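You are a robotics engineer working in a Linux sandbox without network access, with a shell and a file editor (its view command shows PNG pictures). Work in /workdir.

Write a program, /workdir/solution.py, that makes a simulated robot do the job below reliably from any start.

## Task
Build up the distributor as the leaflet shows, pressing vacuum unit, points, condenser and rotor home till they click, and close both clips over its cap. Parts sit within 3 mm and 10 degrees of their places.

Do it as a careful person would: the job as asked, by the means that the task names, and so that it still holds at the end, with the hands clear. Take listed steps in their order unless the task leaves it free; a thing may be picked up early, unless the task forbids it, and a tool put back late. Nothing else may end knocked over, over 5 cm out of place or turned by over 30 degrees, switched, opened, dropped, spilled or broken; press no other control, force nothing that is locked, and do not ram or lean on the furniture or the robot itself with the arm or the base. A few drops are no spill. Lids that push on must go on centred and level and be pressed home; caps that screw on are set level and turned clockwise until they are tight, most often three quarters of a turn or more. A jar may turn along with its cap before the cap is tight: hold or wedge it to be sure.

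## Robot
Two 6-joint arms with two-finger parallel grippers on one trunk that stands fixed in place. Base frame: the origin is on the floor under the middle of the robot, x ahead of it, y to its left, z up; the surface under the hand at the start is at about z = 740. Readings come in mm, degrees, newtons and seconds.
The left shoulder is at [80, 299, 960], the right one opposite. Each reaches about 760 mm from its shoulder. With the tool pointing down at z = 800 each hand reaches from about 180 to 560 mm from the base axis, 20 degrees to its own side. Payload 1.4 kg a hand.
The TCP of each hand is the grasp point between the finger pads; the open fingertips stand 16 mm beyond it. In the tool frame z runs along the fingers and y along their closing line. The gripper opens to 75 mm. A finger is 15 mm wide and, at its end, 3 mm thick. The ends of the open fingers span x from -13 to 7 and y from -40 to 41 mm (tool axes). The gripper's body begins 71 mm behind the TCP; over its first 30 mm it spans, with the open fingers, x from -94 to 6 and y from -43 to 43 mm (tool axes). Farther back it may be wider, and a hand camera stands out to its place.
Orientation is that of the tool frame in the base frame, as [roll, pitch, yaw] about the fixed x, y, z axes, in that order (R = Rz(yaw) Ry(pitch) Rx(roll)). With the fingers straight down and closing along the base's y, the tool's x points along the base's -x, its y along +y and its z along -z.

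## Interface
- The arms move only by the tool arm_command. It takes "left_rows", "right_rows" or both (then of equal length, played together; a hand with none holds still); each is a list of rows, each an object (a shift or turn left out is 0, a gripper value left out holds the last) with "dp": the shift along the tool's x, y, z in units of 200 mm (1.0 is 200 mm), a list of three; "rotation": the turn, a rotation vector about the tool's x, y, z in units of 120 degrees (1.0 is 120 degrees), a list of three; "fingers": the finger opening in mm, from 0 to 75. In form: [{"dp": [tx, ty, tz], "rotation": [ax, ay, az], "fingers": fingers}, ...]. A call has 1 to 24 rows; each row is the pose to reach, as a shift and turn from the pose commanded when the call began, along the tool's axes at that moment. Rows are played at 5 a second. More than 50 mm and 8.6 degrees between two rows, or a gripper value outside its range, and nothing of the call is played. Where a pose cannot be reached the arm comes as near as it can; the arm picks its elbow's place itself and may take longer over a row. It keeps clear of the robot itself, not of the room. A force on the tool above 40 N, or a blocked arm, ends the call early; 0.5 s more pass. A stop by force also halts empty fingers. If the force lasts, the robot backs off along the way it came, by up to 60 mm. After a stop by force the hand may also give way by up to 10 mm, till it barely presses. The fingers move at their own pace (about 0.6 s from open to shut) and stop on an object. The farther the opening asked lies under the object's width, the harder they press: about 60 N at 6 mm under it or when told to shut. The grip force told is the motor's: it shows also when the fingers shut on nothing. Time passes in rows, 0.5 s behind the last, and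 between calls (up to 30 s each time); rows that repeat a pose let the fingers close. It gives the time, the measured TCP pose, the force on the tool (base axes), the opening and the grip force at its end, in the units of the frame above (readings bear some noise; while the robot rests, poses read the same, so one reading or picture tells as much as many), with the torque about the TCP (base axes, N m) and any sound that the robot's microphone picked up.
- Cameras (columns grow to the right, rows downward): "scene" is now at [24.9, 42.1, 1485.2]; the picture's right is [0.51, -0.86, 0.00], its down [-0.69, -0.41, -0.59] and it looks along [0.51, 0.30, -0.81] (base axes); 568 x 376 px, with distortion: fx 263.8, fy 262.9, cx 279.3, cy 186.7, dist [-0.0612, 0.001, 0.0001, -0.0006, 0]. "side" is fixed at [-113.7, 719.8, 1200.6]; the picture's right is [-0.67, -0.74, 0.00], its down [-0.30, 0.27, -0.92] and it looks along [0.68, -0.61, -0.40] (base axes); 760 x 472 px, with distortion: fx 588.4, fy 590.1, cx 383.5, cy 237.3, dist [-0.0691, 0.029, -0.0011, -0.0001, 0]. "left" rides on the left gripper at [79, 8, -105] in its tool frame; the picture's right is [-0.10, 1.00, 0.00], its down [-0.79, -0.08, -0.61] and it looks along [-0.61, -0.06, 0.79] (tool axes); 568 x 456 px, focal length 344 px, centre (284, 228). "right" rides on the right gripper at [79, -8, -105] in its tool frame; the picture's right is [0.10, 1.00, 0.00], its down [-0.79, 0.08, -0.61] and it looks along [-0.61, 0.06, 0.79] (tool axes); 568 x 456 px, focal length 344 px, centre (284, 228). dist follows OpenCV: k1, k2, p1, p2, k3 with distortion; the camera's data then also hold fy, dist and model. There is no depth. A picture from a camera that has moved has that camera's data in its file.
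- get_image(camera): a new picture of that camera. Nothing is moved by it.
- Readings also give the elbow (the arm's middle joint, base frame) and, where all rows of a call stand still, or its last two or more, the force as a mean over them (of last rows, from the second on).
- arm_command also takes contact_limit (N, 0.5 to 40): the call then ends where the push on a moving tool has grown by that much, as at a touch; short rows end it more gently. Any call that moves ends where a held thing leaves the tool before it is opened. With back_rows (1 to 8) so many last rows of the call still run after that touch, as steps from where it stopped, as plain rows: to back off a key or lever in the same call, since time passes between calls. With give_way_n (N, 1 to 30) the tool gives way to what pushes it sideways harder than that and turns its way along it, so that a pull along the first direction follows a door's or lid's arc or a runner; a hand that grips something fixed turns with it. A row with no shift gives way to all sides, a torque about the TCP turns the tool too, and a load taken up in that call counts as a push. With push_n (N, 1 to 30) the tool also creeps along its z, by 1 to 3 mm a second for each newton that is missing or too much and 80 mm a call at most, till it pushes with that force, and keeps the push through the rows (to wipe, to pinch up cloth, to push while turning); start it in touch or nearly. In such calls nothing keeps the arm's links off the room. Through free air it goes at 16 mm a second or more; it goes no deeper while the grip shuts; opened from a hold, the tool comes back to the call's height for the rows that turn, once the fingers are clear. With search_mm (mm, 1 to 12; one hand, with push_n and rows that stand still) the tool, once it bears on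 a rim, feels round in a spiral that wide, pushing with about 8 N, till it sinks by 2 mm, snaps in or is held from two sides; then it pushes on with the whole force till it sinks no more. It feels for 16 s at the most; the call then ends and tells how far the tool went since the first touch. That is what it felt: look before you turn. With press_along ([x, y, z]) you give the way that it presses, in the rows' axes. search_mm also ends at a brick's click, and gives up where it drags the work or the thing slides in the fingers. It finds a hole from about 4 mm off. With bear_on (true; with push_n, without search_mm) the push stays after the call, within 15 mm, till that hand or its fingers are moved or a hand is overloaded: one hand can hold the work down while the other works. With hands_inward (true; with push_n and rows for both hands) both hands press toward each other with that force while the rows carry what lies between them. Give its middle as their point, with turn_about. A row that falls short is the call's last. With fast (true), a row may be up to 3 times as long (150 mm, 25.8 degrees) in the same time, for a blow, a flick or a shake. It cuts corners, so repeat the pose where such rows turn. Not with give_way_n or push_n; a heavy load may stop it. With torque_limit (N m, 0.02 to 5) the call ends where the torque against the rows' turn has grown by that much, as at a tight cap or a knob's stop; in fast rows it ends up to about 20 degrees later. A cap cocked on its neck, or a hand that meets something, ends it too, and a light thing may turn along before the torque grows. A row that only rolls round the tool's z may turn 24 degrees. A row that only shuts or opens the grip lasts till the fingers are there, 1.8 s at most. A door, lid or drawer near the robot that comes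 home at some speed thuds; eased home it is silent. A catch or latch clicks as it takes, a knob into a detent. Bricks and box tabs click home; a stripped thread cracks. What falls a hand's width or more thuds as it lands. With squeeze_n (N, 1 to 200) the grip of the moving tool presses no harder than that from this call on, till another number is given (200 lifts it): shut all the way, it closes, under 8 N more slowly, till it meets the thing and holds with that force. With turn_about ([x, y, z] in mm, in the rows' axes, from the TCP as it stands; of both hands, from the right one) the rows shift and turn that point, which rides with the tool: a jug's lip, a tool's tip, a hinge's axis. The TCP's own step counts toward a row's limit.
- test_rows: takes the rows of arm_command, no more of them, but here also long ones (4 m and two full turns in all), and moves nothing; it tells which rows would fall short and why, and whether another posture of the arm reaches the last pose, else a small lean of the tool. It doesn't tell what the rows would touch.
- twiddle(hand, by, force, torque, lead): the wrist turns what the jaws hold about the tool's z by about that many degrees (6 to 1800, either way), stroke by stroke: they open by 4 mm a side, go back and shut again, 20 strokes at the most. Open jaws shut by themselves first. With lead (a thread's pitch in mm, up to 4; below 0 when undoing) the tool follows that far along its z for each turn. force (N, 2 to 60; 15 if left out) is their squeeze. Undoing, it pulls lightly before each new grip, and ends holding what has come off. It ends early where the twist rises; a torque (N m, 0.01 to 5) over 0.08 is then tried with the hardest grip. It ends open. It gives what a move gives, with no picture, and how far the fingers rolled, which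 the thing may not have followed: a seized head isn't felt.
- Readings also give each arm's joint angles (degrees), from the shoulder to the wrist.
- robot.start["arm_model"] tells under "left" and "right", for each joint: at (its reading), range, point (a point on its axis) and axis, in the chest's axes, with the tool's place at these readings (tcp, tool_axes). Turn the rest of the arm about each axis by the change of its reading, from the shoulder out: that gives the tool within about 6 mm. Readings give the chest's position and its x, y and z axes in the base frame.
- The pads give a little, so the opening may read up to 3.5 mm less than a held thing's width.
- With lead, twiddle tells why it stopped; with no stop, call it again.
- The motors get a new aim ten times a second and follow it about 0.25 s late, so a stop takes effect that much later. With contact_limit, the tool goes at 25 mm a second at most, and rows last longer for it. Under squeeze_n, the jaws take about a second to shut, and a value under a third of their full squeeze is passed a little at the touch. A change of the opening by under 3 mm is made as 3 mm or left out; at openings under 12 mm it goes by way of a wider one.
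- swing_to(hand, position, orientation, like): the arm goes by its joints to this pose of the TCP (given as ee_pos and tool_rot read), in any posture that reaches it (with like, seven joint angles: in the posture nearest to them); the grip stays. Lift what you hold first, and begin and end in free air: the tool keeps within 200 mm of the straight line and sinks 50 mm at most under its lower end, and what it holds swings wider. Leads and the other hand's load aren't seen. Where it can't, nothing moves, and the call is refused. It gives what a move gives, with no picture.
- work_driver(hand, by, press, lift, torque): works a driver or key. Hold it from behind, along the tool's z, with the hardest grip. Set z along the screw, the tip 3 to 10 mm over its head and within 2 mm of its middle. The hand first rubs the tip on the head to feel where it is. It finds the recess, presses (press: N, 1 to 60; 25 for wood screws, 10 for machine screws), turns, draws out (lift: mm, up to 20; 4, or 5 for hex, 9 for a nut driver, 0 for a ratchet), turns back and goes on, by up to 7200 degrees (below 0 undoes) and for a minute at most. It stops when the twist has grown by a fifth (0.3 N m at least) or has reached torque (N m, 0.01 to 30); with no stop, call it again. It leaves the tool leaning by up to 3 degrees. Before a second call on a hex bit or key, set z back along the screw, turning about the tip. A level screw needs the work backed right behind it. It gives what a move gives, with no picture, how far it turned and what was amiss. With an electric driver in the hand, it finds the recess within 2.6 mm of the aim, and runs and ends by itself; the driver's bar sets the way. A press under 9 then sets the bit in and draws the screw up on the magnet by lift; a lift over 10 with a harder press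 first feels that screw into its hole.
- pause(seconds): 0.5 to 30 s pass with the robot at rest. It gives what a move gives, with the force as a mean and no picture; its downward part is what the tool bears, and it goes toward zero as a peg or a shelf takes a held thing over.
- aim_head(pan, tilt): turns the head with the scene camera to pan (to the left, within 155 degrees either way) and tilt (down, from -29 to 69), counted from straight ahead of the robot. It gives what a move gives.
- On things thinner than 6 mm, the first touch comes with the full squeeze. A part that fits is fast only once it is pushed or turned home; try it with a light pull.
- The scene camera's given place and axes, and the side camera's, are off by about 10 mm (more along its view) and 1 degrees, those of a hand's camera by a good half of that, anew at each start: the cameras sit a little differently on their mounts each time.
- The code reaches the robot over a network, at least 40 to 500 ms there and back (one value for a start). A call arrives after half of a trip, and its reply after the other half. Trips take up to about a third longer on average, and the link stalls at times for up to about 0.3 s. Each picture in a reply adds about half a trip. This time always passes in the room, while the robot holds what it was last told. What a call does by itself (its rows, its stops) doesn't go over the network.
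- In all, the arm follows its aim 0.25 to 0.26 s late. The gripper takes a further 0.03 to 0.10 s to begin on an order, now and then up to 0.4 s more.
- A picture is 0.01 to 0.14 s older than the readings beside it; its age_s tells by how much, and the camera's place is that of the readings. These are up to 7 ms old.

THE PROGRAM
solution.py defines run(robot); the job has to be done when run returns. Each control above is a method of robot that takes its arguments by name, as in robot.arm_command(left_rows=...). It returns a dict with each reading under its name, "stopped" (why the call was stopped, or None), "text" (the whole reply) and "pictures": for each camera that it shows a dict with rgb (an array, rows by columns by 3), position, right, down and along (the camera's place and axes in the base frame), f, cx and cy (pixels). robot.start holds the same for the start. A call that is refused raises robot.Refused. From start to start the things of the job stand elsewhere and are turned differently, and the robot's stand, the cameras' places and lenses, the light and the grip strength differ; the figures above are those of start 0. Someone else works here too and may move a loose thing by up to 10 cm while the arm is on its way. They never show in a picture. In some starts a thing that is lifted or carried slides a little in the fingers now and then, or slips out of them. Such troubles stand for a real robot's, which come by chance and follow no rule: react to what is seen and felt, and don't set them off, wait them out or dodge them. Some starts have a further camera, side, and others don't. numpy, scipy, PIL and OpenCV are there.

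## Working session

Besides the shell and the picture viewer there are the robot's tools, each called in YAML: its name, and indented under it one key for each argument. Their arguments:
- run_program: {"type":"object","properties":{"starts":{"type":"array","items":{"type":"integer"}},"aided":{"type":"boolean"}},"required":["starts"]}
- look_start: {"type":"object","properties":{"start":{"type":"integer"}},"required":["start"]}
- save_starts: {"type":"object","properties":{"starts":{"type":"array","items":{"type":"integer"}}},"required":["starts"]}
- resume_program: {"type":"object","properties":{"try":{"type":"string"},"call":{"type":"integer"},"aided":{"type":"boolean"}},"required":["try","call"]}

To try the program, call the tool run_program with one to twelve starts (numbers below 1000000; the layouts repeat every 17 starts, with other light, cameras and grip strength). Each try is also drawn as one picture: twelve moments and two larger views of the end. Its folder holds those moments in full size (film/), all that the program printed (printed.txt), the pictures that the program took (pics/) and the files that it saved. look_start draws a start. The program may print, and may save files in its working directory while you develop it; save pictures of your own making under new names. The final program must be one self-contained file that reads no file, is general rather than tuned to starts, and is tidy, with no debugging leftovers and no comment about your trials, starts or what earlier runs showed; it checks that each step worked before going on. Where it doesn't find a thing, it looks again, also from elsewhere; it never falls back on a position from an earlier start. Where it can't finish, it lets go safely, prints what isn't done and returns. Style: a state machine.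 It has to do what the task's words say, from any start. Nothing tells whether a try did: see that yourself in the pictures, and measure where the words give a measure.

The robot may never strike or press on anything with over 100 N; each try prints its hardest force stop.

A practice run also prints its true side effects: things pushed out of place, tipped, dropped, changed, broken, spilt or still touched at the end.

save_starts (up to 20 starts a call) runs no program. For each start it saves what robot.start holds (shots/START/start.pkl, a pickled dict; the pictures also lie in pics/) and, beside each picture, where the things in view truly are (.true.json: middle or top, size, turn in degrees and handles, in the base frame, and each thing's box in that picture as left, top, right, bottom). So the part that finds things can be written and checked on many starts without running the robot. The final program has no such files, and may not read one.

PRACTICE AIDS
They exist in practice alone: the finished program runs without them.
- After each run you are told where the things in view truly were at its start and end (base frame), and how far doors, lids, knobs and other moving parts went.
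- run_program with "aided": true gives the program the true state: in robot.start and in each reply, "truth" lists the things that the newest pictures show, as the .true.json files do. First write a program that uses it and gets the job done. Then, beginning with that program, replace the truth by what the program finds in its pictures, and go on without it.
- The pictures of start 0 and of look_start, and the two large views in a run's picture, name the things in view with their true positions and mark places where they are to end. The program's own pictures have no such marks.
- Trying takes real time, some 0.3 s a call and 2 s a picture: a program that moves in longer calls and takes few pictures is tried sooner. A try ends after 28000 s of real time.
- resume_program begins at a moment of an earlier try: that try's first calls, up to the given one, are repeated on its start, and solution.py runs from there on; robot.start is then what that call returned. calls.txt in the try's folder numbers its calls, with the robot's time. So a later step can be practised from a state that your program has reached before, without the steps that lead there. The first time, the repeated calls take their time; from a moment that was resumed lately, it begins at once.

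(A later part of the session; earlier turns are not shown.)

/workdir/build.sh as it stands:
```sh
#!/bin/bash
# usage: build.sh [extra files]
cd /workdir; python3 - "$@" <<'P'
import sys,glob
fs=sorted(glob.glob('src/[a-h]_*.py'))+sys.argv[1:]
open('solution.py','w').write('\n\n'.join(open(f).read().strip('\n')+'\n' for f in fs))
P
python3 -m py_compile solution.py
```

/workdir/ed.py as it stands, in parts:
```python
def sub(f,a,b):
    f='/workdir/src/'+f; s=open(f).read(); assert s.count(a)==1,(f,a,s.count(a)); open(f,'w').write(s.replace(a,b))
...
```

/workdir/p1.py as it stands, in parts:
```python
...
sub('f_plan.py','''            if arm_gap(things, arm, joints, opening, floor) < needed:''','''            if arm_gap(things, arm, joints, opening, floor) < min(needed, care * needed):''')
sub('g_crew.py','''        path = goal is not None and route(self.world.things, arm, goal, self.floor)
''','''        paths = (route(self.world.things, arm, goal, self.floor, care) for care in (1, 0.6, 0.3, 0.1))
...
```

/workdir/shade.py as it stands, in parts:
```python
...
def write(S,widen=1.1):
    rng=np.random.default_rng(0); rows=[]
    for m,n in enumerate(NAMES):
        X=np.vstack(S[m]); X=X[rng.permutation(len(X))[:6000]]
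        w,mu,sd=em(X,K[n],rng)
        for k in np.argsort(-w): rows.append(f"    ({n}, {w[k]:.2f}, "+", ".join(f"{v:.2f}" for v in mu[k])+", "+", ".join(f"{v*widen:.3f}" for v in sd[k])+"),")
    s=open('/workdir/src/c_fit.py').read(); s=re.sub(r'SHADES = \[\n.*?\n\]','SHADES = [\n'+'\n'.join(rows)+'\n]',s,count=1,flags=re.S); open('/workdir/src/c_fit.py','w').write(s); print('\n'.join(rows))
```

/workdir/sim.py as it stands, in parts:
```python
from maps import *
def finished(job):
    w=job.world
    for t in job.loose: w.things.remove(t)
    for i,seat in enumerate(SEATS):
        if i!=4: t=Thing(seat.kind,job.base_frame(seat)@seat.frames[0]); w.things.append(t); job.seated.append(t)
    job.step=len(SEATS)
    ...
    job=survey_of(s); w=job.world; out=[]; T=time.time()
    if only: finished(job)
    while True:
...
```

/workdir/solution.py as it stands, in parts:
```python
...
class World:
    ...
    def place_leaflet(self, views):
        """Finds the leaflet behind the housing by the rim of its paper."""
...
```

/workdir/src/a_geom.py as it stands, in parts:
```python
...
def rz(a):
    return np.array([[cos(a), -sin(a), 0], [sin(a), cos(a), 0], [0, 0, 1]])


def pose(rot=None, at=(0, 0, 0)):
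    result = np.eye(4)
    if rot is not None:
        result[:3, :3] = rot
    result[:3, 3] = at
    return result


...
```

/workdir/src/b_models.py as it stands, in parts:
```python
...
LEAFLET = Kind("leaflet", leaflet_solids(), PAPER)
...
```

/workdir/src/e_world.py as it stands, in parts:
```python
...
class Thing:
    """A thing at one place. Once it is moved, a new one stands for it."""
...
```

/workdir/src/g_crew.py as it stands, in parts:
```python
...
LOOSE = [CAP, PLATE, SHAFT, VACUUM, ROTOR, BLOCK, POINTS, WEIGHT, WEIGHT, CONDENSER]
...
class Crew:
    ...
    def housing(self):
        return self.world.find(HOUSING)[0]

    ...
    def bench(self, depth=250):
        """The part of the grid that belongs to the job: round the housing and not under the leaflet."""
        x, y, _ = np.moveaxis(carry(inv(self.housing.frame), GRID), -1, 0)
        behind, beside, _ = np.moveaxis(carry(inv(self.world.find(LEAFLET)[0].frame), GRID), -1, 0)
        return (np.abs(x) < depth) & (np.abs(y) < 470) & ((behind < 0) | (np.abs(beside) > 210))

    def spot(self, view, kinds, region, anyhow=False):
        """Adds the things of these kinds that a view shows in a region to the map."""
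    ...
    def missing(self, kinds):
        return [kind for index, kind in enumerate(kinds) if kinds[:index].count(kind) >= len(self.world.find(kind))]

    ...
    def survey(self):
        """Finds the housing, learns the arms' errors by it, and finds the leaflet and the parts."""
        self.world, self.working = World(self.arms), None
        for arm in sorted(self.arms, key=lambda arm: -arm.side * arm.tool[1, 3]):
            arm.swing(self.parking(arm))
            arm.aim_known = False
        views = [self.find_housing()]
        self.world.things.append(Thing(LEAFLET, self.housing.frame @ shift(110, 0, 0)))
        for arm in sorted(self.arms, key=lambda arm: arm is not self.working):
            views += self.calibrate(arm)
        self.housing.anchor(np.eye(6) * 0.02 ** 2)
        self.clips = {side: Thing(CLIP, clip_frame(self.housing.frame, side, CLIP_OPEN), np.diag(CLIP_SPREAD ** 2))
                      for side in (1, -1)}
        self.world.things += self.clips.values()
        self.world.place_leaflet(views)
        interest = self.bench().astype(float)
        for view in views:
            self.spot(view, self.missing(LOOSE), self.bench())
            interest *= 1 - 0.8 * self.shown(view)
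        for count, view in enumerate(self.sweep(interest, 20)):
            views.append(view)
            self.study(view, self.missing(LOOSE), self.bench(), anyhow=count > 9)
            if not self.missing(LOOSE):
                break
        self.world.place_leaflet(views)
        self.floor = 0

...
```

```bash
cd /workdir && cat src/f_plan.py
```

```text
# ----------------------------------------------------------------------------------------------
# Planning: room for the hand, routes, viewpoints, grasps and the seats of the parts
# ----------------------------------------------------------------------------------------------

# The hand in the tool's axes: the corners of its fingers, and rounded boxes for its body, motor and camera.
HAND_CORNERS = np.array([[x, side * thick, z] for z, far, thick in zip(FINGER_Z, FINGER_REACH, FINGER_THICK)
                         for x in (far, FINGER_NEAR) for side in (-1, 1)])
CAMERA_MIDDLE, CAMERA_RADIUS = np.array([84, 0, -112]), 25
HAND_LOW = np.array([[[-94, -50, -105]], [[-44, 0, -170]], [[0, -8, -112]]])
HAND_HIGH = np.array([[[12, 50, -66]], [[-44, 0, -105]], [[84, 8, -112]]])
HAND_ROUNDING = np.array([[0], [38], [CAMERA_RADIUS]])
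CAMERA_CORNERS = np.array([[x, y, z] for x, z in ((92, -103), (105, -116)) for y in (-25, 25)])
STAND_FRONT, STAND_TOP, SHOULDER_RADIUS, WRIST_RADII = 161, 856, 55, np.array([54, 42, 38])
FINGERTIP, SHOVE_OPENING, DRAW_BACK, HOVER = np.array([2.5, 0, 16]), 6, 24, 55


def box_gap(points, low, high):
    beyond = np.maximum(np.maximum(low - points, points - high), 0)
    return np.sqrt(np.einsum("...i,...i", beyond, beyond))


def hand_gaps(points, opening):
    """The distances from the hand to points in the tool's axes."""
    x, y, z = points.T
    beside = np.abs(y) - opening / 2
    finger = np.array([np.maximum(0.74 * (np.interp(z, FINGER_Z, FINGER_REACH) - x), x - FINGER_NEAR),
                       np.maximum(-beside, beside - np.interp(z, FINGER_Z, FINGER_THICK)), np.maximum(z - 16, -71 - z)])
    finger = np.linalg.norm(np.maximum(finger, 0), axis=0) + np.minimum(finger.max(axis=0), 0)
    return np.minimum(finger, (box_gap(points, HAND_LOW, HAND_HIGH) - HAND_ROUNDING).min(axis=0))


def hand_corners(opening):
    return HAND_CORNERS + np.sign(HAND_CORNERS * [0, 1, 0]) * opening / 2


def bench_gap(tool, opening):
    """The height of the hand's lowest point over the bench."""
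    lowest = min((hand_corners(opening) @ tool[2, :3]).min(), CAMERA_MIDDLE @ tool[2, :3] - CAMERA_RADIUS)
    return lowest + tool[2, 3] - TABLE


def stand_gap(arm, joints, opening):
    """The room that hand and wrist have to the robot's stand and shoulders, and to where the arm was held up."""
    frames = link_frames(arm.side, joints)
    x, y, z = carry(frames[6], np.vstack([hand_corners(opening), CAMERA_CORNERS])).T
    shoulders = np.hypot(x - arm.foot[0], np.abs(y) - abs(arm.foot[1])) - SHOULDER_RADIUS
    wrist = np.vstack([frames[3:5, :3, 3], carry(frames[6], (-44, 0, -135))])
    wrist = box_gap(wrist, -math.inf, (STAND_FRONT, math.inf, STAND_TOP)) - WRIST_RADII
    return min(np.maximum(x - STAND_FRONT, z - STAND_TOP).min(), shoulders.min(), wrist.min(),
               *(8 + 2 * np.abs(joints - barred).max() for barred in arm.barred))


def things_gap(things, tool, opening, enough=30):
    """The least distance from the hand to some things; more than enough is not told apart."""
    gap, back = enough, inv(tool)
    for thing, apart in zip(things, hand_gaps(carry(back, np.reshape([t.middle for t in things], (-1, 3))), opening)):
        if apart < thing.kind.mesh.radius + gap:
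            gap = min(gap, hand_gaps(carry(back @ thing.frame, thing.kind.cloud), opening).min())
    return gap


def points_gap(things, points, enough):
    gap = enough
    for thing in things:
        local = carry(inv(thing.frame), points)
        local = local[box_gap(local, thing.kind.mesh.low, thing.kind.mesh.high) < gap]
        if len(local):
            gap = min(gap, thing.kind.tree.query(local, distance_upper_bound=gap)[0].min())
    return gap


def arm_gap(things, arm, joints, opening, floor=0):
    """The room that the arm and its load have at these joint angles."""
    frames = arm.true_frames(joints)
    tool, forearm = frames[6], np.linspace(frames[2, :3, 3], frames[3, :3, 3], 6)
    gap = min(bench_gap(tool, opening) - floor, things_gap(things, tool, opening), stand_gap(arm, joints, opening) - 12,
              points_gap(things, np.vstack([forearm, frames[4, :3, 3]]), 80) - 50)
    if arm.load:
        mesh = arm.load.kind.mesh
        points = carry(tool @ arm.load.frame, mesh.cloud(mesh.radius / 5))
        gap = min(gap, points[:, 2].min() - TABLE - floor, points_gap(things, points, 30))
    return gap


def raised(arm, tool, height):
    """Joint angles that hold the tool so much higher, drawn in as far as the arm's reach demands."""
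    inward = unit((arm.foot - tool[:3, 3]) * [1, 1, 0])
    for drawn in np.arange(0, 2.01, 0.125) * height:
        joints = arm.joints_for(shift(*(height * UP + drawn * inward)) @ tool)
        if joint_room(joints) > 1:
            return joints
    return None


def withdrawn(tool, height):
    """The tool drawn back along its fingers, and from there upward."""
    return shift(0, 0, max(height - DRAW_BACK, 0)) @ tool @ shift(0, 0, -min(height, DRAW_BACK))


def descent(tool):
    return [withdrawn(tool, height) for height in (0, 11, DRAW_BACK, 38, HOVER)]


def route(things, arm, goal, floor=0, care=1.0):
    """Joint angles that lead clear of everything to the goal: aside if need be, up, across and down."""
    start, opening = arm.joints, arm.opening
    ends = [(joints, arm.tool_at(joints), arm_gap(things, arm, joints, opening, floor)) for joints in (start, goal)]

    def clear(a, b):
        way = step_between(arm.tool_at(a), arm.tool_at(b))
        for joints in np.linspace(a, b, math.ceil(max(norm(way[:3]) / 15, np.abs(b - a).max() / 5)) + 1)[1:]:
            place = arm.tool_at(joints)[:3, 3]
            needed = min(24, *(min(gap - 2, 5) + 0.15 * max(norm((place - tool[:3, 3]) * [1, 1, 0.3]) - 12, 0)
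                               for _, tool, gap in ends))
            if arm_gap(things, arm, joints, opening, floor) < min(needed, care * needed):
                return False
        return True

    cruise = 160 if norm((ends[0][1] - ends[1][1])[:2, 3]) > 60 else 0
    levels = TABLE + np.concatenate([np.arange(cruise, 361, 40), np.arange(cruise - 40, -1, -40)])
    for sidestep in [np.zeros(3)] + [45 * rz(course)[:, 0] for course in range(0, 360, 45)]:
        aside = arm.joints_for(shift(*sidestep) @ ends[0][1]) if sidestep.any() else start
        for level in levels if aside is start or joint_room(aside) > 1 and clear(start, aside) else []:
            corners = [joints if tool[2, 3] > level else raised(arm, arm.tool_at(joints), level - tool[2, 3])
                       for joints, (_, tool, _) in zip((aside, goal), ends)]
            if all(corner is not None for corner in corners):
                path = [aside, *corners, goal]
                if clear(*corners) and clear(*path[:2]) and clear(*path[2:]):
                    return path[aside is start:]
    return None


def viewpoints(things, arm, point, distance, floor=0):
    """Joint angles from which the arm's camera shows a point clear of the fingers, the best first."""
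    found, outward = [], heading(point - arm.foot)
    for turn, tilt in itertools.product(range(-100, 101, 25), (-15, 0, 15, 30, 42)):
        rot = rz(outward + turn) @ ry(-tilt) @ DOWN
        eye = point - distance * rot @ [-sin(19), 0, cos(19)]
        place = eye - rot @ arm.mount[:3, 3]
        joints = arm.joints_for(pose(rot, place)) if norm((place - arm.foot)[:2]) > 175 else None
        if joint_room(joints) > 4 and arm_gap(things, arm, joints, arm.opening, floor) > 20:
            hidden = points_gap([t for t in things if norm(t.middle - point) > t.kind.mesh.radius],
                                np.linspace(point, eye, 25)[2:], 15) < 15
            found.append((abs(turn) / 100 + abs(tilt - 5) / 30 + 3 * hidden, joints))
    return sorted(found, key=lambda entry: entry[0])


class Grasp:
    """A way to hold a part: the tool's pose in the part's axes. A firm one will do for seating it."""

    def __init__(self, tool, middle, width, play, cost=0.0, firm=True):
        self.tool, self.middle, self.width, self.play, self.cost, self.firm = tool, middle, width, play, cost, firm
        self.opening, self.square = width + 2 * play, tool

    def skewed(self, kind, frame):
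        """Rougher grasps of the part at a frame, turned about the vertical and leaning sideways."""
        up, most = frame[2, :3], 0 if kind in ROUND_GRIPS else min(20, 520 / self.width)
        level = unit(np.cross(up, self.tool[:3, 1]))
        for turn, lean in itertools.product({0, -most, most}, range(-28, 29, 7)):
            tool = pose(rotmat(up * turn) @ rotmat(level * lean), self.middle) @ shift(*-self.middle) @ self.tool
            tool = shift(*(up * max(0, 1 - bench_gap(frame @ tool, self.opening)))) @ tool
            x, y, z = carry(inv(tool), kind.cloud).T
            bitten = y[(z < 13.5) & (np.abs(x - FINGERTIP[0]) < 6) & (np.abs(y) < self.opening / 2)]
            if (turn or lean) and len(bitten) and np.ptp(bitten) > self.width * cos(lean) - 1.5:
                cost = self.cost + abs(turn) / 15 + abs(lean) / 8
                grasp = Grasp(tool, self.middle, self.width, self.play, cost, firm=False)
                grasp.square = self.tool
                yield grasp


def grasps(kind, middle, width, turns, tilts, depths, play=6, cost=0.0, firm=True, axes=LEVEL):
    """Grasps that come down on a point, closing along y turned about z and tilted about that line."""
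    found = []
    for turn, tilt, depth in itertools.product(turns, tilts, depths):
        tool = pose(axes @ rz(turn) @ ry(tilt) @ DOWN, middle) @ shift(-2, 0, -depth)
        points = carry(inv(tool), kind.cloud)
        beside = points[np.abs(points[:, 1]) > width / 2 + 0.8]
        if hand_gaps(points, width + 2 * play).min() > 0.9 and (kind is not ROTOR or all(hand_gaps(beside, width) > 4)):
            found.append(Grasp(tool, np.array(middle, float), width, play, cost + 0.15 * (depth - depths[0]), firm))
    return found


ROUND, HALVES, QUARTERS = range(0, 360, 15), (0, 180), (90, 270)
ALL_TILTS, SOME_TILTS = range(-180, 180, 9), (0, -10, 10, -20, 20, -30, 30, -40, 40, -48, 48)
ROUND_GRIPS = (PLATE, SHAFT, ROTOR, CAP)
TURN_IN_GRIP = (*ROUND_GRIPS, WEIGHT)
GRASPS = {
    VACUUM: grasps(VACUUM, (-36.8, 0, 0), 45.6, HALVES, range(-72, 73, 6), (4,), play=8),
    PLATE: grasps(PLATE, (0, 0, 13), 23.2, ROUND[::3], SOME_TILTS, (9, 11, 13), play=4)
    + grasps(PLATE, (0, 0, 13), 23.2, [*ROUND[1::3], *ROUND[2::3]], SOME_TILTS, (11, 13), play=4, cost=1, firm=False),
    POINTS: grasps(POINTS, (0, 0, 12), 28, QUARTERS, ALL_TILTS, (12.5, 14))
    + grasps(POINTS, (-8.5, 0, 9.5), 13.6, HALVES, ALL_TILTS, (11, 13), cost=1, firm=False)
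    + grasps(POINTS, (-8.5, 0, 8.4), 17, HALVES, ALL_TILTS, (11, 13, 14.5), cost=1, firm=False, axes=rx(90)),
    CONDENSER: grasps(CONDENSER, (0, 0, 11), 24, QUARTERS, ALL_TILTS, (12.5, 13.5))
    + grasps(CONDENSER, (0, 0, 8.8), 16.4, HALVES, ALL_TILTS, (11, 13), cost=1, firm=False),
    SHAFT: grasps(SHAFT, (0, 0, 88), 11.6, ROUND, range(-60, 61, 10), (7, 10), play=4)
    + grasps(SHAFT, (0, 0, 45), 11.8, ROUND, (85, 100, 115, 130, -85, -100, -115, -130), (10,), cost=1, firm=False)
    + grasps(SHAFT, (0, 0, 88), 11.6, ROUND, (70, -70, 80, -80), (10,), play=4, cost=1, firm=False),
    WEIGHT: sum((grasps(WEIGHT, (22 * cos(a), 22 * sin(a), 5.5), 15.3, (a + 90, a + 270), SOME_TILTS, (12, 13.5), 5,
                        ((a - 42) / 24) ** 2, 15 < a < 75) for a in (10, 25, 40, 55, 70, 82)), [])
    + sum((grasps(WEIGHT, (12.2, 11.8, z), 46, (40, 220), ALL_TILTS, (12, 13.5), 5, 1.5 + abs(z - 4.3) / 4, False)
           for z in (0.3, 4.3, 8.3)), []),
    ROTOR: grasps(ROTOR, (0, 0, 9.5), 24, (0, -10, 10, -20, 20, 180, 170, 190, 160, 200), SOME_TILTS, (9, 12))
    + sum((grasps(ROTOR, rz(a) @ (9.2, 0, z), 41.7, (a + 90, a + 270), ALL_TILTS, (10, 13), 6, 1.5 + abs(a) / 10, False)
           for a, z in ((0, 12), (-11, 12), (11, 12), (0, 9))), []),
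    CAP: grasps(CAP, (0, 0, 89), 17.2, ROUND, SOME_TILTS, (3, 8), play=5),
}


class Seat:
    """Where a part belongs on its base and from which way it comes.

    Three distances from there tell where it meets the mouth, where it is surely inside, and
    where it is let go. A part that is turned in stands in its bore already."""

    def __init__(self, kind, base, frames, mouth, inside, let_go=0.0, way=-UP, clicks=False, turned_in=False,
                 tolerance=(2.2, 7.5)):
        self.kind, self.base, self.frames, self.way = kind, base, frames, np.array(way, float)
        self.mouth, self.inside, self.let_go = mouth, inside, let_go
        self.clicks, self.turned_in, self.tolerance = clicks, turned_in, tolerance

    def holds(self, part, place):
        """Whether a part is within the tolerance of its place."""
        errors = norm(part.middle - carry(place, self.kind.mesh.middle)), norm(step_between(place, part.frame)[3:])
        return all(np.less(errors, self.tolerance))


def turns_at(place, turns):
    return [pose(rz(turn), place) for turn in turns]


SEATS = [
    Seat(VACUUM, HOUSING, [shift(-30.8, 0, 54)], 12.7, 8.5, way=(1, 0, 0), clicks=True),
    Seat(PLATE, HOUSING, [shift(0, 0, 74)], 10, 4),
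    Seat(POINTS, PLATE, [shift(0, 25.5, 4)], 4.4, 2.9, clicks=True),
    Seat(CONDENSER, PLATE, turns_at((0, -25.5, 4), HALVES), 4.4, 2.9, clicks=True),
    Seat(SHAFT, HOUSING, turns_at((0, 0, 39.3), ROUND), 52.7, 43, tolerance=(12, 12)),
    Seat(SHAFT, HOUSING, turns_at((0, 0, 33.6), HALVES), 5.7, 2.8, turned_in=True),
    Seat(WEIGHT, SHAFT, turns_at((0, 0, 72), (90,)), 11.3, 8, let_go=5),
    Seat(WEIGHT, SHAFT, turns_at((0, 0, 72), (270,)), 11.3, 8, let_go=5),
    Seat(ROTOR, SHAFT, turns_at((0, 0, 84.3), (270,)), 9.7, 5, clicks=True),
    Seat(CAP, HOUSING, turns_at((0, 0, 78), HALVES), 6, 4),
]


class Move:
    """A part's way from where it lies: the arm, the grasp, and its seat or a stop on the bench.

    A part that is shoved is not held: the grasp is where the fingertips start behind it."""

    def __init__(self, cost, part, arm, grasp, goal, final=False, shoved=False):
        self.cost, self.part, self.arm, self.grasp, self.goal = cost, part, arm, grasp, goal
        self.final, self.shoved = final, shoved


def cheapest(costs, count):
    return dict(sorted(costs.items(), key=lambda item: item[1])[:count])


class Planner:
    """Finds a grasp that serves both where a part lies and at its seat, or else a stop between."""

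    def __init__(self, arms, others, part, seat, base, shunned, least_room):
        self.arms, self.others, self.part, self.seat, self.base = arms, others, part, seat, base
        self.shunned, self.least_room = shunned, least_room
        self.lying = [thing for thing in others if thing.kind in GRASPS and not thing.aloft]
        self.way = base[:3, :3] @ seat.way
        self.choices = list(itertools.product(arms, GRASPS[part.kind]))

    @staticmethod
    def awkwardness(arm, tool, opening, rise):
        """The cost of a tool pose for an arm that must get there from a rise away."""
        joints = arm.joints_for(tool)
        if joint_room(joints) < 2.5 or joint_room(arm.joints_for(shift(*rise) @ tool)) < 1.5:
            return math.inf
        gap = stand_gap(arm, joints, opening) - DRAW_BACK * max(tool[0, 2], 0) if tool[0, 3] < 430 else math.inf
        if gap < 14:
            return math.inf
        return ((angle_between(tool[:3, 2], -UP) / 35) ** 2 + max(0, 1 - joint_room(joints) / 15) * 2
                + max(0, 60 - joints[2]) / 25 + max(0, 34 - joints[2]) / 3 + max(0, 40 - gap) / 6)

    def reachable(self, frame, choices, low=0.8):
        """The cost of those pairs of an arm and a grasp that get at the part over an empty bench."""
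        costs = {}
        for arm, grasp in choices:
            tool = frame @ grasp.tool
            if tool[2, 2] < -0.6 and abs(tool[2, 1]) < 0.5 and bench_gap(tool, grasp.opening) > low:
                lean = abs(tool[2, 1])
                cost = self.awkwardness(arm, tool, grasp.opening, 20 * UP) + grasp.cost + 5 * lean
                if cost < math.inf and (lean < 0.2 or not grasp.firm):
                    costs[arm, grasp] = cost
        return costs

    def room(self, tools, opening, things=None):
        """The hand's least distance from things at some poses."""
        gap = 10
        for tool in tools:
            if gap > -1:
                gap = things_gap(self.others if things is None else things, tool, opening, gap)
        return gap

    def screened(self, arm, frame, grasp):
        """How much other things keep the camera from seeing a part that the hand comes down on, from 0 to 1."""
        eye = (frame @ grasp.tool @ arm.mount)[:3, 3] + 30 * UP
        return 1 - points_gap(self.others, np.linspace(carry(frame, grasp.middle), eye, 14)[2:], 12) / 12

    def distrust(self, arm, grasp):
        """The cost of being like the grasps that have led to setbacks."""
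        return 2 * sum(arm is other and norm(step_between(tool, grasp.tool)[3:]) < 22 for other, tool in self.shunned)

    def level_choices(self, up):
        """The pairs of an arm and a grasp that come from above and close level, given the part's upward way."""
        return [(arm, grasp) for arm, grasp in self.choices
                if abs(up @ grasp.tool[:3, 1]) < 0.2 and up @ grasp.tool[:3, 2] < -0.6]

    def picks(self, frame=None, rough=True):
        """The cost of each way to pick the part up, with rough ways only where there is no good one."""
        def roomy(choices):
            costs = {}
            for (arm, grasp), cost in cheapest(self.reachable(frame, choices), None).items():
                tools = descent(frame @ grasp.tool) if len(costs) < 200 else None
                room = self.room(tools, grasp.opening) if tools else 0
                if room > self.least_room and self.room(tools[1:], grasp.opening, [part]) > 3:
                    costs[arm, grasp] = (cost + (10 - room) ** 2 / 12 + 4 * self.screened(arm, frame, grasp)
                                         + self.distrust(arm, grasp))
            return costs

        frame = self.part.frame if frame is None else frame
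        part, level = Thing(self.part.kind, frame), self.level_choices(frame[2, :3])
        costs = roomy(level)
        if rough and min(costs.values(), default=math.inf) > 5:
            costs.update(roomy((arm, skewed) for arm, grasp in level for skewed in grasp.skewed(part.kind, frame)))
        return costs

    def blindness(self, arm, tool, goal):
        """The cost of a poor view of the seat from the camera."""
        camera = shift(*(-self.way * self.seat.mouth)) @ tool @ arm.mount
        mouth = goal[:3, 3] - self.way * self.seat.mouth
        _, down, along = carry(inv(camera), mouth)
        steep = angle_between(mouth - camera[:3, 3], -UP)
        return max(0, -down / along - 0.35) * 40 + max(0, steep - 60) / 10 + max(0, 18 - steep) / 4

    def seatings(self, choices, enough=12, least_room=0.3):
        """The cheapest moves by which these pairs of an arm and a grasp seat the part."""
        options, rise = [], -self.way * (self.seat.mouth + 12)
        goals = [self.base @ frame for frame in self.seat.frames]
        if self.seat.turned_in:
            goals = [min(goals, key=lambda goal: norm(step_between(goal, self.part.frame)))]
        for ((arm, grasp), before), goal in itertools.product(choices.items(), goals):
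            tool = shift(*(-self.way * self.seat.let_go)) @ goal @ grasp.tool
            if grasp.firm and tool[2, 2] < -0.6 and bench_gap(tool, grasp.opening) > 4:
                cost = before + self.awkwardness(arm, tool, grasp.opening, rise)
                if cost < math.inf:
                    cost += self.blindness(arm, tool, goal)
                    options.append((Move(cost, self.part, arm, grasp, goal, final=True), tool))
        moves = {}
        for move, tool in sorted(options, key=lambda option: option[0].cost):
            if len(moves) < enough and (move.arm, move.grasp) not in moves:
                tools = [shift(*(share * rise)) @ tool for share in (0, 0.2, 0.45, 0.7, 1, 1.5, 2)]
                room = self.room(tools[:5], move.grasp.width + 2)
                if room > least_room and self.room(tools, move.grasp.opening, self.lying) > 6 + least_room:
                    move.cost += max(0, 4 - room) / 2
                    moves[move.arm, move.grasp] = move
        return moves

    def ways_down(self, now):
        """The turns in which a part that lay so may be let go on the bench, each with the one it comes to rest in."""
        kind = self.part.kind
        if kind.axis is not None:
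            now = LEVEL if kind is VACUUM else ry(65) @ rz(heading((-now[2, 0], now[2, 1])))
        yield now, now
        for rest in (rest[:3, :3] for rest in kind.rests if kind.axis is None):
            if abs(rest[2] @ now[2]) < 0.5 and rest[2, 2] > now[2, 2] - 0.5:
                short = 5 if kind is WEIGHT and rest[2, 2] < 0.5 else 24
                yield rest @ rotmat(unit(np.cross(now[2], rest[2])) * short), rest

    def prospects(self, rest):
        """What remains to be done after each way to pick the part from this turn: seat it, or tip it farther up."""
        choices = self.level_choices(rest[2])
        costs = {choice: move.cost for choice, move in self.seatings(dict.fromkeys(choices, 0), 60).items()}
        for held, then in self.ways_down(rest):
            frame = shift(0, 0, TABLE) @ self.part.kind.resting(held)
            for arm, grasp in choices if then[2, 2] > rest[2, 2] + 0.5 else []:
                tool = frame @ grasp.tool
                if tool[2, 2] < -0.7 and abs(tool[2, 1]) < 0.2 and bench_gap(tool, grasp.opening) > -1:
                    costs.setdefault((arm, grasp), 16 - 8 * then[2, 2])
        return costs

    def relay(self, picks, spots):
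        """The move to the stop on the bench from which the seat is best reached, or None."""
        picks, best, kind = cheapest(picks, 50), None, self.part.kind
        for held, rest in self.ways_down(kind.lying_near(self.part.frame)[:3, :3]):
            prospects = self.prospects(rest)
            for spot, turn in itertools.product(spots, range(0, 360, 30)):
                goal = pose(rz(turn), spot) @ kind.resting(held)
                puts = {choice: cost + picks[choice] for choice, cost in self.reachable(goal, picks, -1).items()}
                if puts and norm(step_between(self.part.frame, goal)) > 25:
                    onward = self.reachable(pose(rz(turn), spot) @ kind.resting(rest), prospects)
                    onward = sorted(cost + prospects[choice] for choice, cost in onward.items())
                    onward = np.mean(onward[:4]) if len(onward) > 1 else 30 + abs(spot[1]) / 100
                    for (arm, grasp), cost in cheapest(puts, 3).items():
                        if ((best is None or cost + onward < best.cost)
                                and self.room(descent(goal @ grasp.tool), grasp.opening) > 9):
                            best = Move(cost + onward, self.part, arm, grasp, goal)
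        return best

    def strokes(self, course, length):
        """The moves that shove the part so far along the bench with the fingertips, the cheapest first."""
        part, moves = self.part, []
        points = carry(part.frame, part.kind.cloud)
        centre, way = points.mean(axis=0) * [1, 1, 0], rz(course)[:, 0]
        along, across, _ = ((points - centre) @ rz(course)).T
        tip = centre + way * (along[np.abs(across) < 9].min() - 14) + (TABLE + 5) * UP
        for swing, lean, roll in itertools.product(range(0, 360, 30), (8, 20, 32, 44), range(0, 360, 30)):
            tool = pose(rz(swing) @ rx(lean) @ rz(roll) @ DOWN, tip) @ shift(*-FINGERTIP)
            tool = shift(0, 0, 2 - bench_gap(tool, SHOVE_OPENING)) @ tool
            for arm in self.arms if carry(tool, FINGERTIP)[2] < TABLE + 6 else []:
                cost = sum(self.awkwardness(arm, shift(*(step * way)) @ tool, SHOVE_OPENING, 10 * UP)
                           for step in (0, length + 8)) / 2
                grasp = Grasp(inv(part.frame) @ tool, part.kind.mesh.middle, SHOVE_OPENING, 0)
                moves.append(Move(cost + self.distrust(arm, grasp), part, arm, grasp,
                                  shift(*((length + 8) * way)) @ part.frame, shoved=True))
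        return sorted((move for move in moves if move.cost < math.inf), key=lambda move: move.cost)

    def shove(self):
        """The move that shoves a part which the fingers cannot get round to a better place, or None."""
        part, places = self.part, []
        points = carry(part.frame, part.kind.cloud)
        for course, length in itertools.product(range(0, 360, 30), (30, 60)):
            way = rz(course)[:, 0] * length
            gaps = [points_gap(self.others, points + share * way, 50) for share in (0, 0.3, 0.6, 1)]
            if min(gaps[1:]) > min(gaps[0], 8):
                picks = self.picks(shift(*way) @ part.frame, rough=False)
                far = min(norm(part.middle + way - arm.foot) for arm in self.arms)
                places.append((np.mean(sorted([*picks.values(), 12, 12, 12, 12])[:4]) - gaps[-1] / 10
                               + max(0, far - 480) / 15 + length / 40, course, length))
        for _, course, length in sorted(places):
            for move in self.strokes(course, length):
                start, end = part.frame @ move.grasp.tool, move.goal @ move.grasp.tool
                if (self.room(descent(start), SHOVE_OPENING, [part]) > 2
                        and self.room([*descent(start), blend(start, end, 0.5), *descent(end)], SHOVE_OPENING) > 4):
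                    return move
        return None

    def seat_is_open(self):
        """Whether the part and the hand have room at the seat."""
        goal, reach = self.base @ self.seat.frames[0], np.linspace(0, self.seat.mouth + 30, 4)
        passage = np.vstack([carry(goal, self.part.kind.cloud) - out * self.way for out in reach])
        return points_gap(self.lying, passage, 6) > 5 and self.seatings(dict.fromkeys(self.choices, 0), 1)

    def plan(self, spots):
        """The best move for the part, or None."""
        if not self.seat_is_open():
            return None
        picks = self.picks()
        move = min(self.seatings(picks).values(), key=lambda move: move.cost, default=None)
        if (move is None or move.cost > 7) and not self.seat.turned_in:
            relay = self.relay(picks, spots)
            if relay and (move is None or relay.cost + 4 < move.cost):
                return relay
        return move
```

```bash
cd /workdir && python3 - <<'P'
s=open('sim.py').read()
if 'NEWLEAF' not in s:
    s=s.replace("def finished(job):","""NEWLEAF={0:(150,-54,0),1:(166,0,0),2:(148,60,-2),3:(162,-36,0),4:(122,12,6),5:(166,0,0),6:(154,-56,0),7:(142,30,0),8:(166,0,0),9:(166,0,0),10:(166,0,0),11:(154,-66,2),12:(162,12,0),13:(166,0,0),14:(154,12,-2),15:(142,-48,2),16:(138,-36,2)}
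def finished(job):""",1)
    s=s.replace("    if only: finished(job)","""    if not os.environ.get('OLD'):
        x,y,t=NEWLEAF[s]; w.things=[q for q in w.things if q.kind is not LEAFLET]+[Thing(LEAFLET,job.housing.frame@pose(rz(t),(x-float(os.environ.get('DX',0)),y,0)))]
    if only: finished(job)""",1)
    open('sim.py','w').write(s)
P
(timeout 560 python3 sim.py 0 1 2 3 4 5 6 7 8 > a.txt 2>&1 & timeout 560 python3 sim.py 9 10 11 12 13 14 15 16 > b.txt 2>&1; wait); cat a.txt b.txt
```

```text
0 43s shaf:L-6/-5> vacu:L20/24(2) plat:L10/10(0) poin:L27/-39> poin:L-0/0(0) cond:L0/0(0) shaf:L18/-50(6) shaf:L10/10(1) weig:L20/20(3) weig:L24/24*r3> weig:L20/20(3) roto:L0/0(3) cap:L-10/-10(3)
1 57s vacu:L-3/0> vacu:L24/24(2) plat:L40/40> plat:L0/0(0) poin:L45/-26*> poin:L0/0(0) cond:L9/9(1) shaf:L45/-20(5) shaf:L10/10(1) weig:L20/20(3) weig:R-21/-21*> weig:L-0/0(1) roto:L20/20(1) cap:R-0/-0> cap:L-10/-10(1)
2 15s weig:L0/0> vacu:R19/18(6) plat:L30/30(2) poin:L45/-21> poin:R9/9(0) cond:L27/27(3) shaf:R-5/-5> shaf:R45/-20(4) shaf:R10/10(0) weig:R10/10(1) weig:R20/20(2) roto:R0/0(0) cap:R0/-0(0)
3 161s vacu:R23/24(2) plat:R-10/-10(1) poin:R45/45*> poin:R27/-39> poin:R-0/-0(0) cond:R45/45*> cond:R0/-0(0) cap:R-0/-0> shaf:R25/-40(9) shaf:R-0/-0(0) weig:R10/10> weig:R0/-0(1) weig:R41/41*r5> weig:R0/-0(1) roto:R-20/-20(3) cap:R0/-0(0)
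4 13s vacu:L25/24(2) plat:R20/20(4) poin:L27/-39> poin:L9/9(1) cond:L9/9> cond:R18/18(1) shaf:R44/-20(6) shaf:L10/10(2) weig:R20/20(2) weig:R20/20(2) roto:R-10/-10(1) cap:R30/30> cap:R-10/-10(1)
5 14s roto:L28/-28*> vacu:L19/18(3) plat:L10/10(1) poin:L18/18> poin:L27/-39> poin:L0/0(0) cond:L0/0(0) shaf:L45/-20(5) shaf:L10/10(1) weig:L20/20(3) weig:R-0/-0> weig:L10/10(1) roto:L-10/-10(0) cap:R30/30> cap:L-10/-10(2)
6 11s vacu:L31/30(3) plat:L-0/-0(0) poin:L45/-21r2> poin:L0/-0(0) cond:L0/-0(0) shaf:R-11/-11> shaf:L45/-20(5) shaf:L10/10(1) weig:L10/10(2) weig:L10/10(2) roto:L20/20(2) cap:L-10/-10(2)
7 16s vacu:L24/24(2) plat:L0/0(1) poin:L9/9> poin:L27/-39> poin:L0/0(0) cond:L18/18> cond:L0/0(0) shaf:L25/-40r6(7) shaf:L10/10(1) weig:L10/10(1) weig:R10/10> weig:L20/20(2) roto:L31/31*> roto:L0/0(0) cap:R40/40> cap:L-10/-10(1)
8 14s vacu:L-6/-6> vacu:L18/18(3) plat:L-0/0(0) poin:L27/-39> poin:L0/0(0) cond:L0/0(0) shaf:L17/-50(7) shaf:L-0/-0(0) weig:L-10/-10(5) weig:L10/10> weig:L0/-0(1) roto:R20/20(1) cap:R-10/-10(1)
9 14s vacu:L15/18(6) plat:L-28/28*r2> plat:L-0/-0(0) poin:L45/45> poin:L0/0> poin:L27/-39> poin:L0/-0(0) cond:L9/9(1) shaf:L-10/-10(1) shaf:L10/10(1) weig:L20/20(6) weig:L10/10(1) roto:R40/40(5) cap:L20/20(4)
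10 25s vacu:L18/18(5) plat:L0/-0(1) poin:L27/-39> poin:L9/9(1) cond:L18/18(2) shaf:R-6/-5> shaf:L45/-20(4) shaf:L10/10(2) weig:L20/20r4(6) weig:L-30/-30*> weig:L20/20(3) roto:L-0/0r5(4) cap:R20/20> cap:L-10/-10(1)
11 12s vacu:L24/24(2) plat:L-0/0(0) poin:L27/-39> poin:L0/-0(0) cond:L0/0(0) shaf:L25/-5> shaf:L15/-50(5) shaf:L0/0(0) weig:L10/10(1) weig:L20/20(2) roto:L-0/-0(0) cap:R-10/-10> cap:L-0/0(1)
12 12s shaf:L17/16*> vacu:L-3/0> vacu:L24/24(2) plat:L10/10(1) poin:L36/36> poin:L-18/48> poin:R-0/0(0) cond:L18/18(2) shaf:R35/-30(5) shaf:R-0/-0(0) weig:R10/10(2) weig:R0/-0(5) roto:R-0/0(1) cap:R-0/-0(0)
13 14s cap:L-0/-0> vacu:R19/18(5) plat:L10/10(0) poin:R27/27r5> poin:L27/-39> poin:L0/0(0) cond:L9/9(1) shaf:R17/-50(6) shaf:L10/10(0) weig:L20/20(5) weig:R10/10> weig:L-0/0(1) roto:R30/30(2) cap:L0/0(0)
14 12s vacu:R25/24(2) plat:R40/40> plat:R-0/-0(0) poin:R-18/48> poin:R-0/-0(0) cond:R-0/-0(0) shaf:R-21/-20> shaf:R18/-50(6) shaf:R-0/-0(0) weig:R10/10(2) weig:R-27/-27> weig:R10/10(2) roto:R-20/-20> roto:R-0/-0(0) cap:R-0/0(0)
15 17s shaf:L27/25> vacu:L22/24(2) plat:L10/10(0) poin:L-0/-0> poin:L9/9> poin:L27/-39> poin:L-0/-0(0) cond:L9/9(1) shaf:L45/-20(5) shaf:L10/10(1) weig:L0/0(1) weig:R-0/-0> weig:L20/20(2) roto:R10/10> roto:L0/0(0) cap:R-0/-0> cap:L0/0(0)
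16 13s vacu:L25/24(2) plat:L30/30> plat:L-0/0(0) poin:L27/-39> poin:L-0/-0(0) cond:L0/-0(0) shaf:L16/15> shaf:L5/5> shaf:L45/-20(5) shaf:L10/10(1) weig:L10/10(1) weig:L10/10(3) roto:L-0/-0(0) cap:R-10/-10> cap:L0/0(0)
```

```bash
cd /workdir && (timeout 560 python3 sim.py clips 0 1 2 3 4 5 6 7 8 > a.txt 2>&1 & timeout 560 python3 sim.py clips 9 10 11 12 13 14 15 16 > b.txt 2>&1; wait); cat a.txt b.txt; (OLD=1 timeout 560 python3 sim.py clips 0 1 2 3 4 5 6 7 8 > a.txt 2>&1 & OLD=1 timeout 560 python3 sim.py clips 9 10 11 12 13 14 15 16 > b.txt 2>&1; wait); echo OLD; cat a.txt b.txt
```

```text
0 1s clipL sw0 ln55 roll120 ramp45 strain9 room13 clipR sw0 ln55 roll120 ramp45 strain9 room11
1 1s clipL sw0 ln55 roll120 ramp45 strain8 room13 clipR sw0 ln55 roll120 ramp45 strain9 room12
2 2s clipL sw0 ln55 roll60 ramp45 strain7 room25 clipR sw0 ln55 roll90 ramp55 strain10 room24
3 1s clipR sw60 ln45 roll105 ramp43 strain23 room9 clipR sw0 ln55 roll120 ramp45 strain9 room24
4 2s clipL sw0 ln55 roll90 ramp55 strain9 room17 clipR sw0 ln55 roll120 ramp45 strain8 room28
5 1s clipL sw15 ln55 roll90 ramp55 strain10 room23 clipR sw0 ln55 roll120 ramp45 strain9 room15
6 2s clipL sw15 ln55 roll90 ramp55 strain8 room24 clipR sw0 ln55 roll120 ramp45 strain10 room7
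7 1s clipL sw0 ln55 roll120 ramp45 strain9 room14 clipR sw0 ln55 roll120 ramp45 strain9 room12
8 2s clipL sw0 ln55 roll90 ramp55 strain10 room22 clipR sw0 ln55 roll120 ramp45 strain7 room19
9 2s clipL sw0 ln55 roll90 ramp55 strain9 room23 clipR sw0 ln55 roll120 ramp45 strain8 room21
10 2s clipL sw0 ln55 roll90 ramp55 strain10 room22 clipR sw0 ln55 roll120 ramp45 strain8 room25
11 2s clipL sw15 ln55 roll90 ramp55 strain8 room25 clipR sw0 ln55 roll120 ramp45 strain10 room9
12 2s clipL sw0 ln55 roll60 ramp45 strain8 room28 clipR sw0 ln55 roll90 ramp55 strain9 room15
13 2s clipL sw0 ln55 roll90 ramp55 strain10 room23 clipR sw0 ln55 roll120 ramp45 strain7 room26
14 1s clipR sw60 ln45 roll105 ramp43 strain23 room5 clipR sw0 ln55 roll120 ramp45 strain9 room25
15 2s clipL sw0 ln55 roll120 ramp45 strain9 room11 clipR sw0 ln55 roll120 ramp45 strain8 room17
16 2s clipL sw0 ln55 roll120 ramp45 strain8 room17 clipR sw0 ln55 roll120 ramp45 strain9 room13
OLD
0 1s clipL sw0 ln55 roll120 ramp45 strain9 room13 clipR sw0 ln55 roll120 ramp45 strain9 room11
1 1s clipL sw0 ln55 roll120 ramp45 strain8 room13 clipR sw0 ln55 roll120 ramp45 strain9 room12
2 2s clipL sw0 ln55 roll60 ramp45 strain7 room25 clipR sw0 ln55 roll90 ramp55 strain10 room24
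3 1s clipR sw60 ln45 roll105 ramp43 strain23 room9 clipR sw0 ln55 roll120 ramp45 strain9 room24
4 2s clipL sw0 ln55 roll90 ramp55 strain9 room17 clipR sw0 ln55 roll120 ramp45 strain8 room28
5 1s clipL sw15 ln55 roll90 ramp55 strain10 room23 clipR sw0 ln55 roll120 ramp45 strain9 room15
6 1s clipL sw15 ln55 roll90 ramp55 strain8 room24 clipR sw0 ln55 roll120 ramp45 strain10 room7
7 1s clipL sw0 ln55 roll120 ramp45 strain9 room14 clipR sw0 ln55 roll120 ramp45 strain9 room12
8 2s clipL sw0 ln55 roll90 ramp55 strain10 room22 clipR sw0 ln55 roll120 ramp45 strain7 room19
9 2s clipL sw0 ln55 roll90 ramp55 strain9 room23 clipR sw0 ln55 roll120 ramp45 strain8 room21
10 1s clipL sw0 ln55 roll90 ramp55 strain10 room22 clipR sw0 ln55 roll120 ramp45 strain8 room25
11 1s clipL sw15 ln55 roll90 ramp55 strain8 room25 clipR sw0 ln55 roll120 ramp45 strain10 room9
12 2s clipL sw0 ln55 roll60 ramp45 strain8 room28 clipR sw0 ln55 roll90 ramp55 strain9 room15
13 2s clipL sw0 ln55 roll90 ramp55 strain10 room23 clipR sw0 ln55 roll120 ramp45 strain7 room26
14 1s clipR sw60 ln45 roll105 ramp43 strain23 room5 clipR sw0 ln55 roll120 ramp45 strain9 room25
15 1s clipL sw0 ln55 roll120 ramp45 strain9 room11 clipR sw0 ln55 roll120 ramp45 strain8 room17
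16 1s clipL sw0 ln55 roll120 ramp45 strain8 room17 clipR sw0 ln55 roll120 ramp45 strain9 room13
```

```bash
cd /workdir && (OLD=1 timeout 560 python3 sim.py 0 1 2 3 4 5 6 7 8 > a.txt 2>&1 & OLD=1 timeout 560 python3 sim.py 9 10 11 12 13 14 15 16 > b.txt 2>&1; wait); cat a.txt b.txt
```

```text
0 42s shaf:L-6/-5> vacu:L20/24(2) plat:L10/10(0) poin:L27/-39> poin:L-0/0(0) cond:L0/0(0) shaf:L18/-50(6) shaf:L10/10(1) weig:L20/20(3) weig:L24/24*r3> weig:L20/20(3) roto:L0/0(3) cap:L-10/-10(3)
1 55s vacu:L-3/0> vacu:L24/24(2) plat:L40/40> plat:L0/0(0) poin:L45/-26*> poin:L0/0(0) cond:L9/9(1) shaf:L45/-20(5) shaf:L10/10(1) weig:L20/20(3) weig:R-21/-21*> weig:L-0/0(1) roto:L20/20(1) cap:R-0/-0> cap:L-10/-10(1)
2 15s weig:L0/0> vacu:R19/18(6) plat:L30/30(2) poin:L45/-21> poin:R9/9(0) cond:L27/27(3) shaf:R-5/-5> shaf:R45/-20(4) shaf:R10/10(0) weig:R10/10(1) weig:R20/20(2) roto:R0/0(0) cap:R0/-0(0)
3 151s vacu:R23/24(2) plat:R-10/-10(1) poin:R45/45*> poin:R27/-39> poin:R-0/-0(0) cond:R45/45*> cond:R0/-0(0) cap:R-0/-0> shaf:R25/-40(9) shaf:R-0/-0(0) weig:R10/10> weig:R0/-0(1) weig:R41/41*r5> weig:R0/-0(1) roto:R-20/-20(3) cap:R0/-0(0)
4 11s vacu:L25/24(2) plat:R20/20(4) poin:L27/-39> poin:L9/9(1) cond:L-0/-0> cond:R9/9(1) shaf:R44/-20(6) shaf:L10/10(2) weig:R20/20(2) weig:R20/20(2) roto:R-10/-10(1) cap:R30/30> cap:R-10/-10(1)
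5 13s roto:L28/-28*> vacu:L19/18(3) plat:L10/10(1) poin:L18/18> poin:L27/-39> poin:L0/0(0) cond:L0/0(0) shaf:L45/-20(5) shaf:L10/10(1) weig:L20/20(3) weig:R-0/-0> weig:L10/10(1) roto:L-10/-10(0) cap:R30/30> cap:L-10/-10(2)
6 10s vacu:L31/30(3) plat:L-0/-0(0) poin:L45/-21r2> poin:L0/-0(0) cond:L0/-0(0) shaf:R-11/-11> shaf:L45/-20(5) shaf:L10/10(1) weig:L10/10(2) weig:L10/10(2) roto:L20/20(2) cap:L-10/-10(2)
7 14s vacu:L24/24(2) plat:L0/0(1) poin:L9/9> poin:L27/-39> poin:L0/0(0) cond:L18/18> cond:L0/0(0) shaf:L25/-40r6(7) shaf:L10/10(1) weig:L10/10(1) weig:R10/10> weig:L20/20(2) roto:L31/31*> roto:L0/0(0) cap:R40/40> cap:L-10/-10(1)
8 13s vacu:L-6/-6> vacu:L18/18(3) plat:L-0/0(0) poin:L27/-39> poin:L0/0(0) cond:L0/0(0) shaf:L17/-50(7) shaf:L-0/-0(0) weig:L-10/-10(5) weig:L10/10> weig:L0/-0(1) roto:R20/20(1) cap:R-10/-10(1)
9 14s vacu:L15/18(6) plat:L-28/28*r2> plat:L-0/-0(0) poin:L45/45> poin:L0/0> poin:L27/-39> poin:L0/-0(0) cond:L9/9(1) shaf:L-10/-10(1) shaf:L10/10(1) weig:L20/20(6) weig:L10/10(1) roto:R40/40(5) cap:L20/20(4)
10 24s vacu:L18/18(5) plat:L0/-0(1) poin:L27/-39> poin:L9/9(1) cond:L18/18(2) shaf:R-6/-5> shaf:L45/-20(4) shaf:L10/10(2) weig:L20/20r4(6) weig:L-30/-30*> weig:L20/20(3) roto:L-0/0r5(4) cap:R20/20> cap:L-10/-10(1)
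11 11s vacu:L24/24(2) plat:L-0/0(0) poin:L27/-39> poin:L0/-0(0) cond:L0/0(0) shaf:L25/-5> shaf:L15/-50(5) shaf:L0/0(0) weig:L10/10(1) weig:L20/20(2) roto:L-0/-0(0) cap:R-10/-10> cap:L-0/0(1)
12 11s shaf:L17/16*> vacu:L-3/0> vacu:L24/24(2) plat:L10/10(1) poin:L36/36> poin:L-18/48> poin:R-0/0(0) cond:L18/18(2) shaf:R35/-30(5) shaf:R-0/-0(0) weig:R10/10(2) weig:R0/-0(5) roto:R-0/0(1) cap:R-0/-0(0)
13 13s cap:L-0/-0> vacu:R19/18(5) plat:L10/10(0) poin:R27/27r5> poin:L27/-39> poin:L0/0(0) cond:L9/9(1) shaf:R17/-50(6) shaf:L10/10(0) weig:L20/20(5) weig:R10/10> weig:L-0/0(1) roto:R30/30(2) cap:L0/0(0)
14 11s vacu:R25/24(2) plat:R40/40> plat:R-0/-0(0) poin:R-18/48> poin:R-0/-0(0) cond:R-0/-0(0) shaf:R-21/-20> shaf:R18/-50(6) shaf:R-0/-0(0) weig:R10/10(2) weig:R-27/-27> weig:R10/10(2) roto:R-20/-20> roto:R-0/-0(0) cap:R-0/0(0)
15 16s shaf:L27/25> vacu:L22/24(2) plat:L10/10(0) poin:L-0/-0> poin:L9/9> poin:L27/-39> poin:L-0/-0(0) cond:L9/9(1) shaf:L45/-20(5) shaf:L10/10(1) weig:L0/0(1) weig:R-0/-0> weig:L20/20(2) roto:R10/10> roto:L0/0(0) cap:R-0/-0> cap:L0/0(0)
16 14s vacu:L25/24(2) plat:L30/30> plat:L-0/0(0) poin:L27/-39> poin:L-0/-0(0) cond:L0/-0(0) shaf:L16/15> shaf:L5/5> shaf:L45/-20(5) shaf:L10/10(1) weig:L10/10(1) weig:L10/10(3) roto:L-0/-0(0) cap:R-10/-10> cap:L0/0(0)
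```

```bash
cd /workdir && cat ed.py && python3 - <<'P'
from ed import sub
sub('g_crew.py',"""        self.world.place_leaflet(views)
        self.floor = 0
""","""        self.world.place_leaflet(views)
        for view in views:
            self.spot(view, self.missing(LOOSE), self.bench())
        self.floor = 0
""")
P
./build.sh && awk 'length>120' solution.py | wc -l; python3 -m pyflakes solution.py 2>/dev/null; grep -n "PAPER" solution.py; grep -n -i -E "open\(|pickle|note\(|debug|start [0-9]|run [0-9]" solution.py; diff solution.py sol_071.py; cp solution.py sol_073.py
```

```text
def sub(f,a,b):
    f='/workdir/src/'+f; s=open(f).read(); assert s.count(a)==1,(f,a,s.count(a)); open(f,'w').write(s.replace(a,b))
def between(f,a,b,new):
    f='/workdir/src/'+f; s=open(f).read(); assert s.count(a)==1,(a,s.count(a)); i=s.index(a); j=s.index(b,i+1) if b else len(s); open(f,'w').write(s[:i]+new+s[j:])
0
213:BENCH, ALLOY, BLUE, STEEL, DARK, BRASS, RED, ORANGE, MAROON, BLACK, BEECH, PAPER = range(12)
319:    return [placed(box(0, 2, -210, 210, 0, 297, PAPER), ry(27))]
361:LEAFLET = Kind("leaflet", leaflet_solids(), PAPER)
407:    (PAPER, 1.00, -0.15, 0.30, 0.24, 0.030, 0.039, 0.121),
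415:    density = np.full((len(colours), PAPER + 1), 0.01)
1832:    def seat_is_open(self):
1840:        if not self.seat_is_open():
1304c1304
<         """Finds the leaflet behind the housing by its rim: the bench's wood shows outside it, and none inside."""
---
>         """Finds the leaflet behind the housing by the rim of its paper."""
1306,1312c1306,1311
<         rim = [((0, y, 0), (0, 0, 1)) for y in np.linspace(-200, 200, 15)]
<         rim += [((0, 210 * side, z), (0, -side, 0)) for z in np.linspace(10, 70, 4) for side in (-1, 1)]
<         pairs = np.array([np.add(point, np.multiply(inward, step))
<                           for point, inward in rim for step in (-6, 6, -18, 18)]) @ ry(27).T
<         housing = self.find(HOUSING)[0].frame
<         shifts = np.array([(x, y, 0) for x in range(110, 250, 4) for y in range(-120, 121, 6)]) @ housing[:3, :3].T
<         frames = [housing @ pose(rz(turn)) for turn in np.arange(-12, 12.1, 2)]
---
>         rim = [((0, y, 0), (0, 0, 1)) for y in np.linspace(-200, 200, 21)]
>         rim += [((0, 210 * side, z), (0, -side, 0)) for z in np.linspace(10, 130, 8) for side in (-1, 1)]
>         points = np.array([np.add(point, np.multiply(inward, step)) for step in (5, -5) for point, inward in rim])
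>         signs, housing = np.repeat([1, -1], len(rim)), self.find(HOUSING)[0].frame
>         shifts = np.array([(x, y, 0) for x in range(90, 230, 4) for y in range(-100, 101, 5)]) @ housing[:3, :3].T
>         frames = [housing @ pose(rz(turn)) for turn in np.arange(-9, 9.1, 1.5)]
1317,1319c1316,1318
<                 pixels, free = view.shows(carry(frame, pairs) + shifts[:, None])
<                 wood = view.picture.evidence(pixels, BENCH)
<                 score += np.sum((wood[:, ::2] - wood[:, 1::2]) * (free[:, ::2] & free[:, 1::2]), axis=1)
---
>                 pixels, free = view.shows(carry(frame, points @ ry(27).T) + shifts[:, None])
>                 paper = np.maximum(view.picture.evidence(pixels, PAPER), 0) * free
>                 score += paper @ signs
2020,2021d2018
<         for view in views:
<             self.spot(view, self.missing(LOOSE), self.bench())
```

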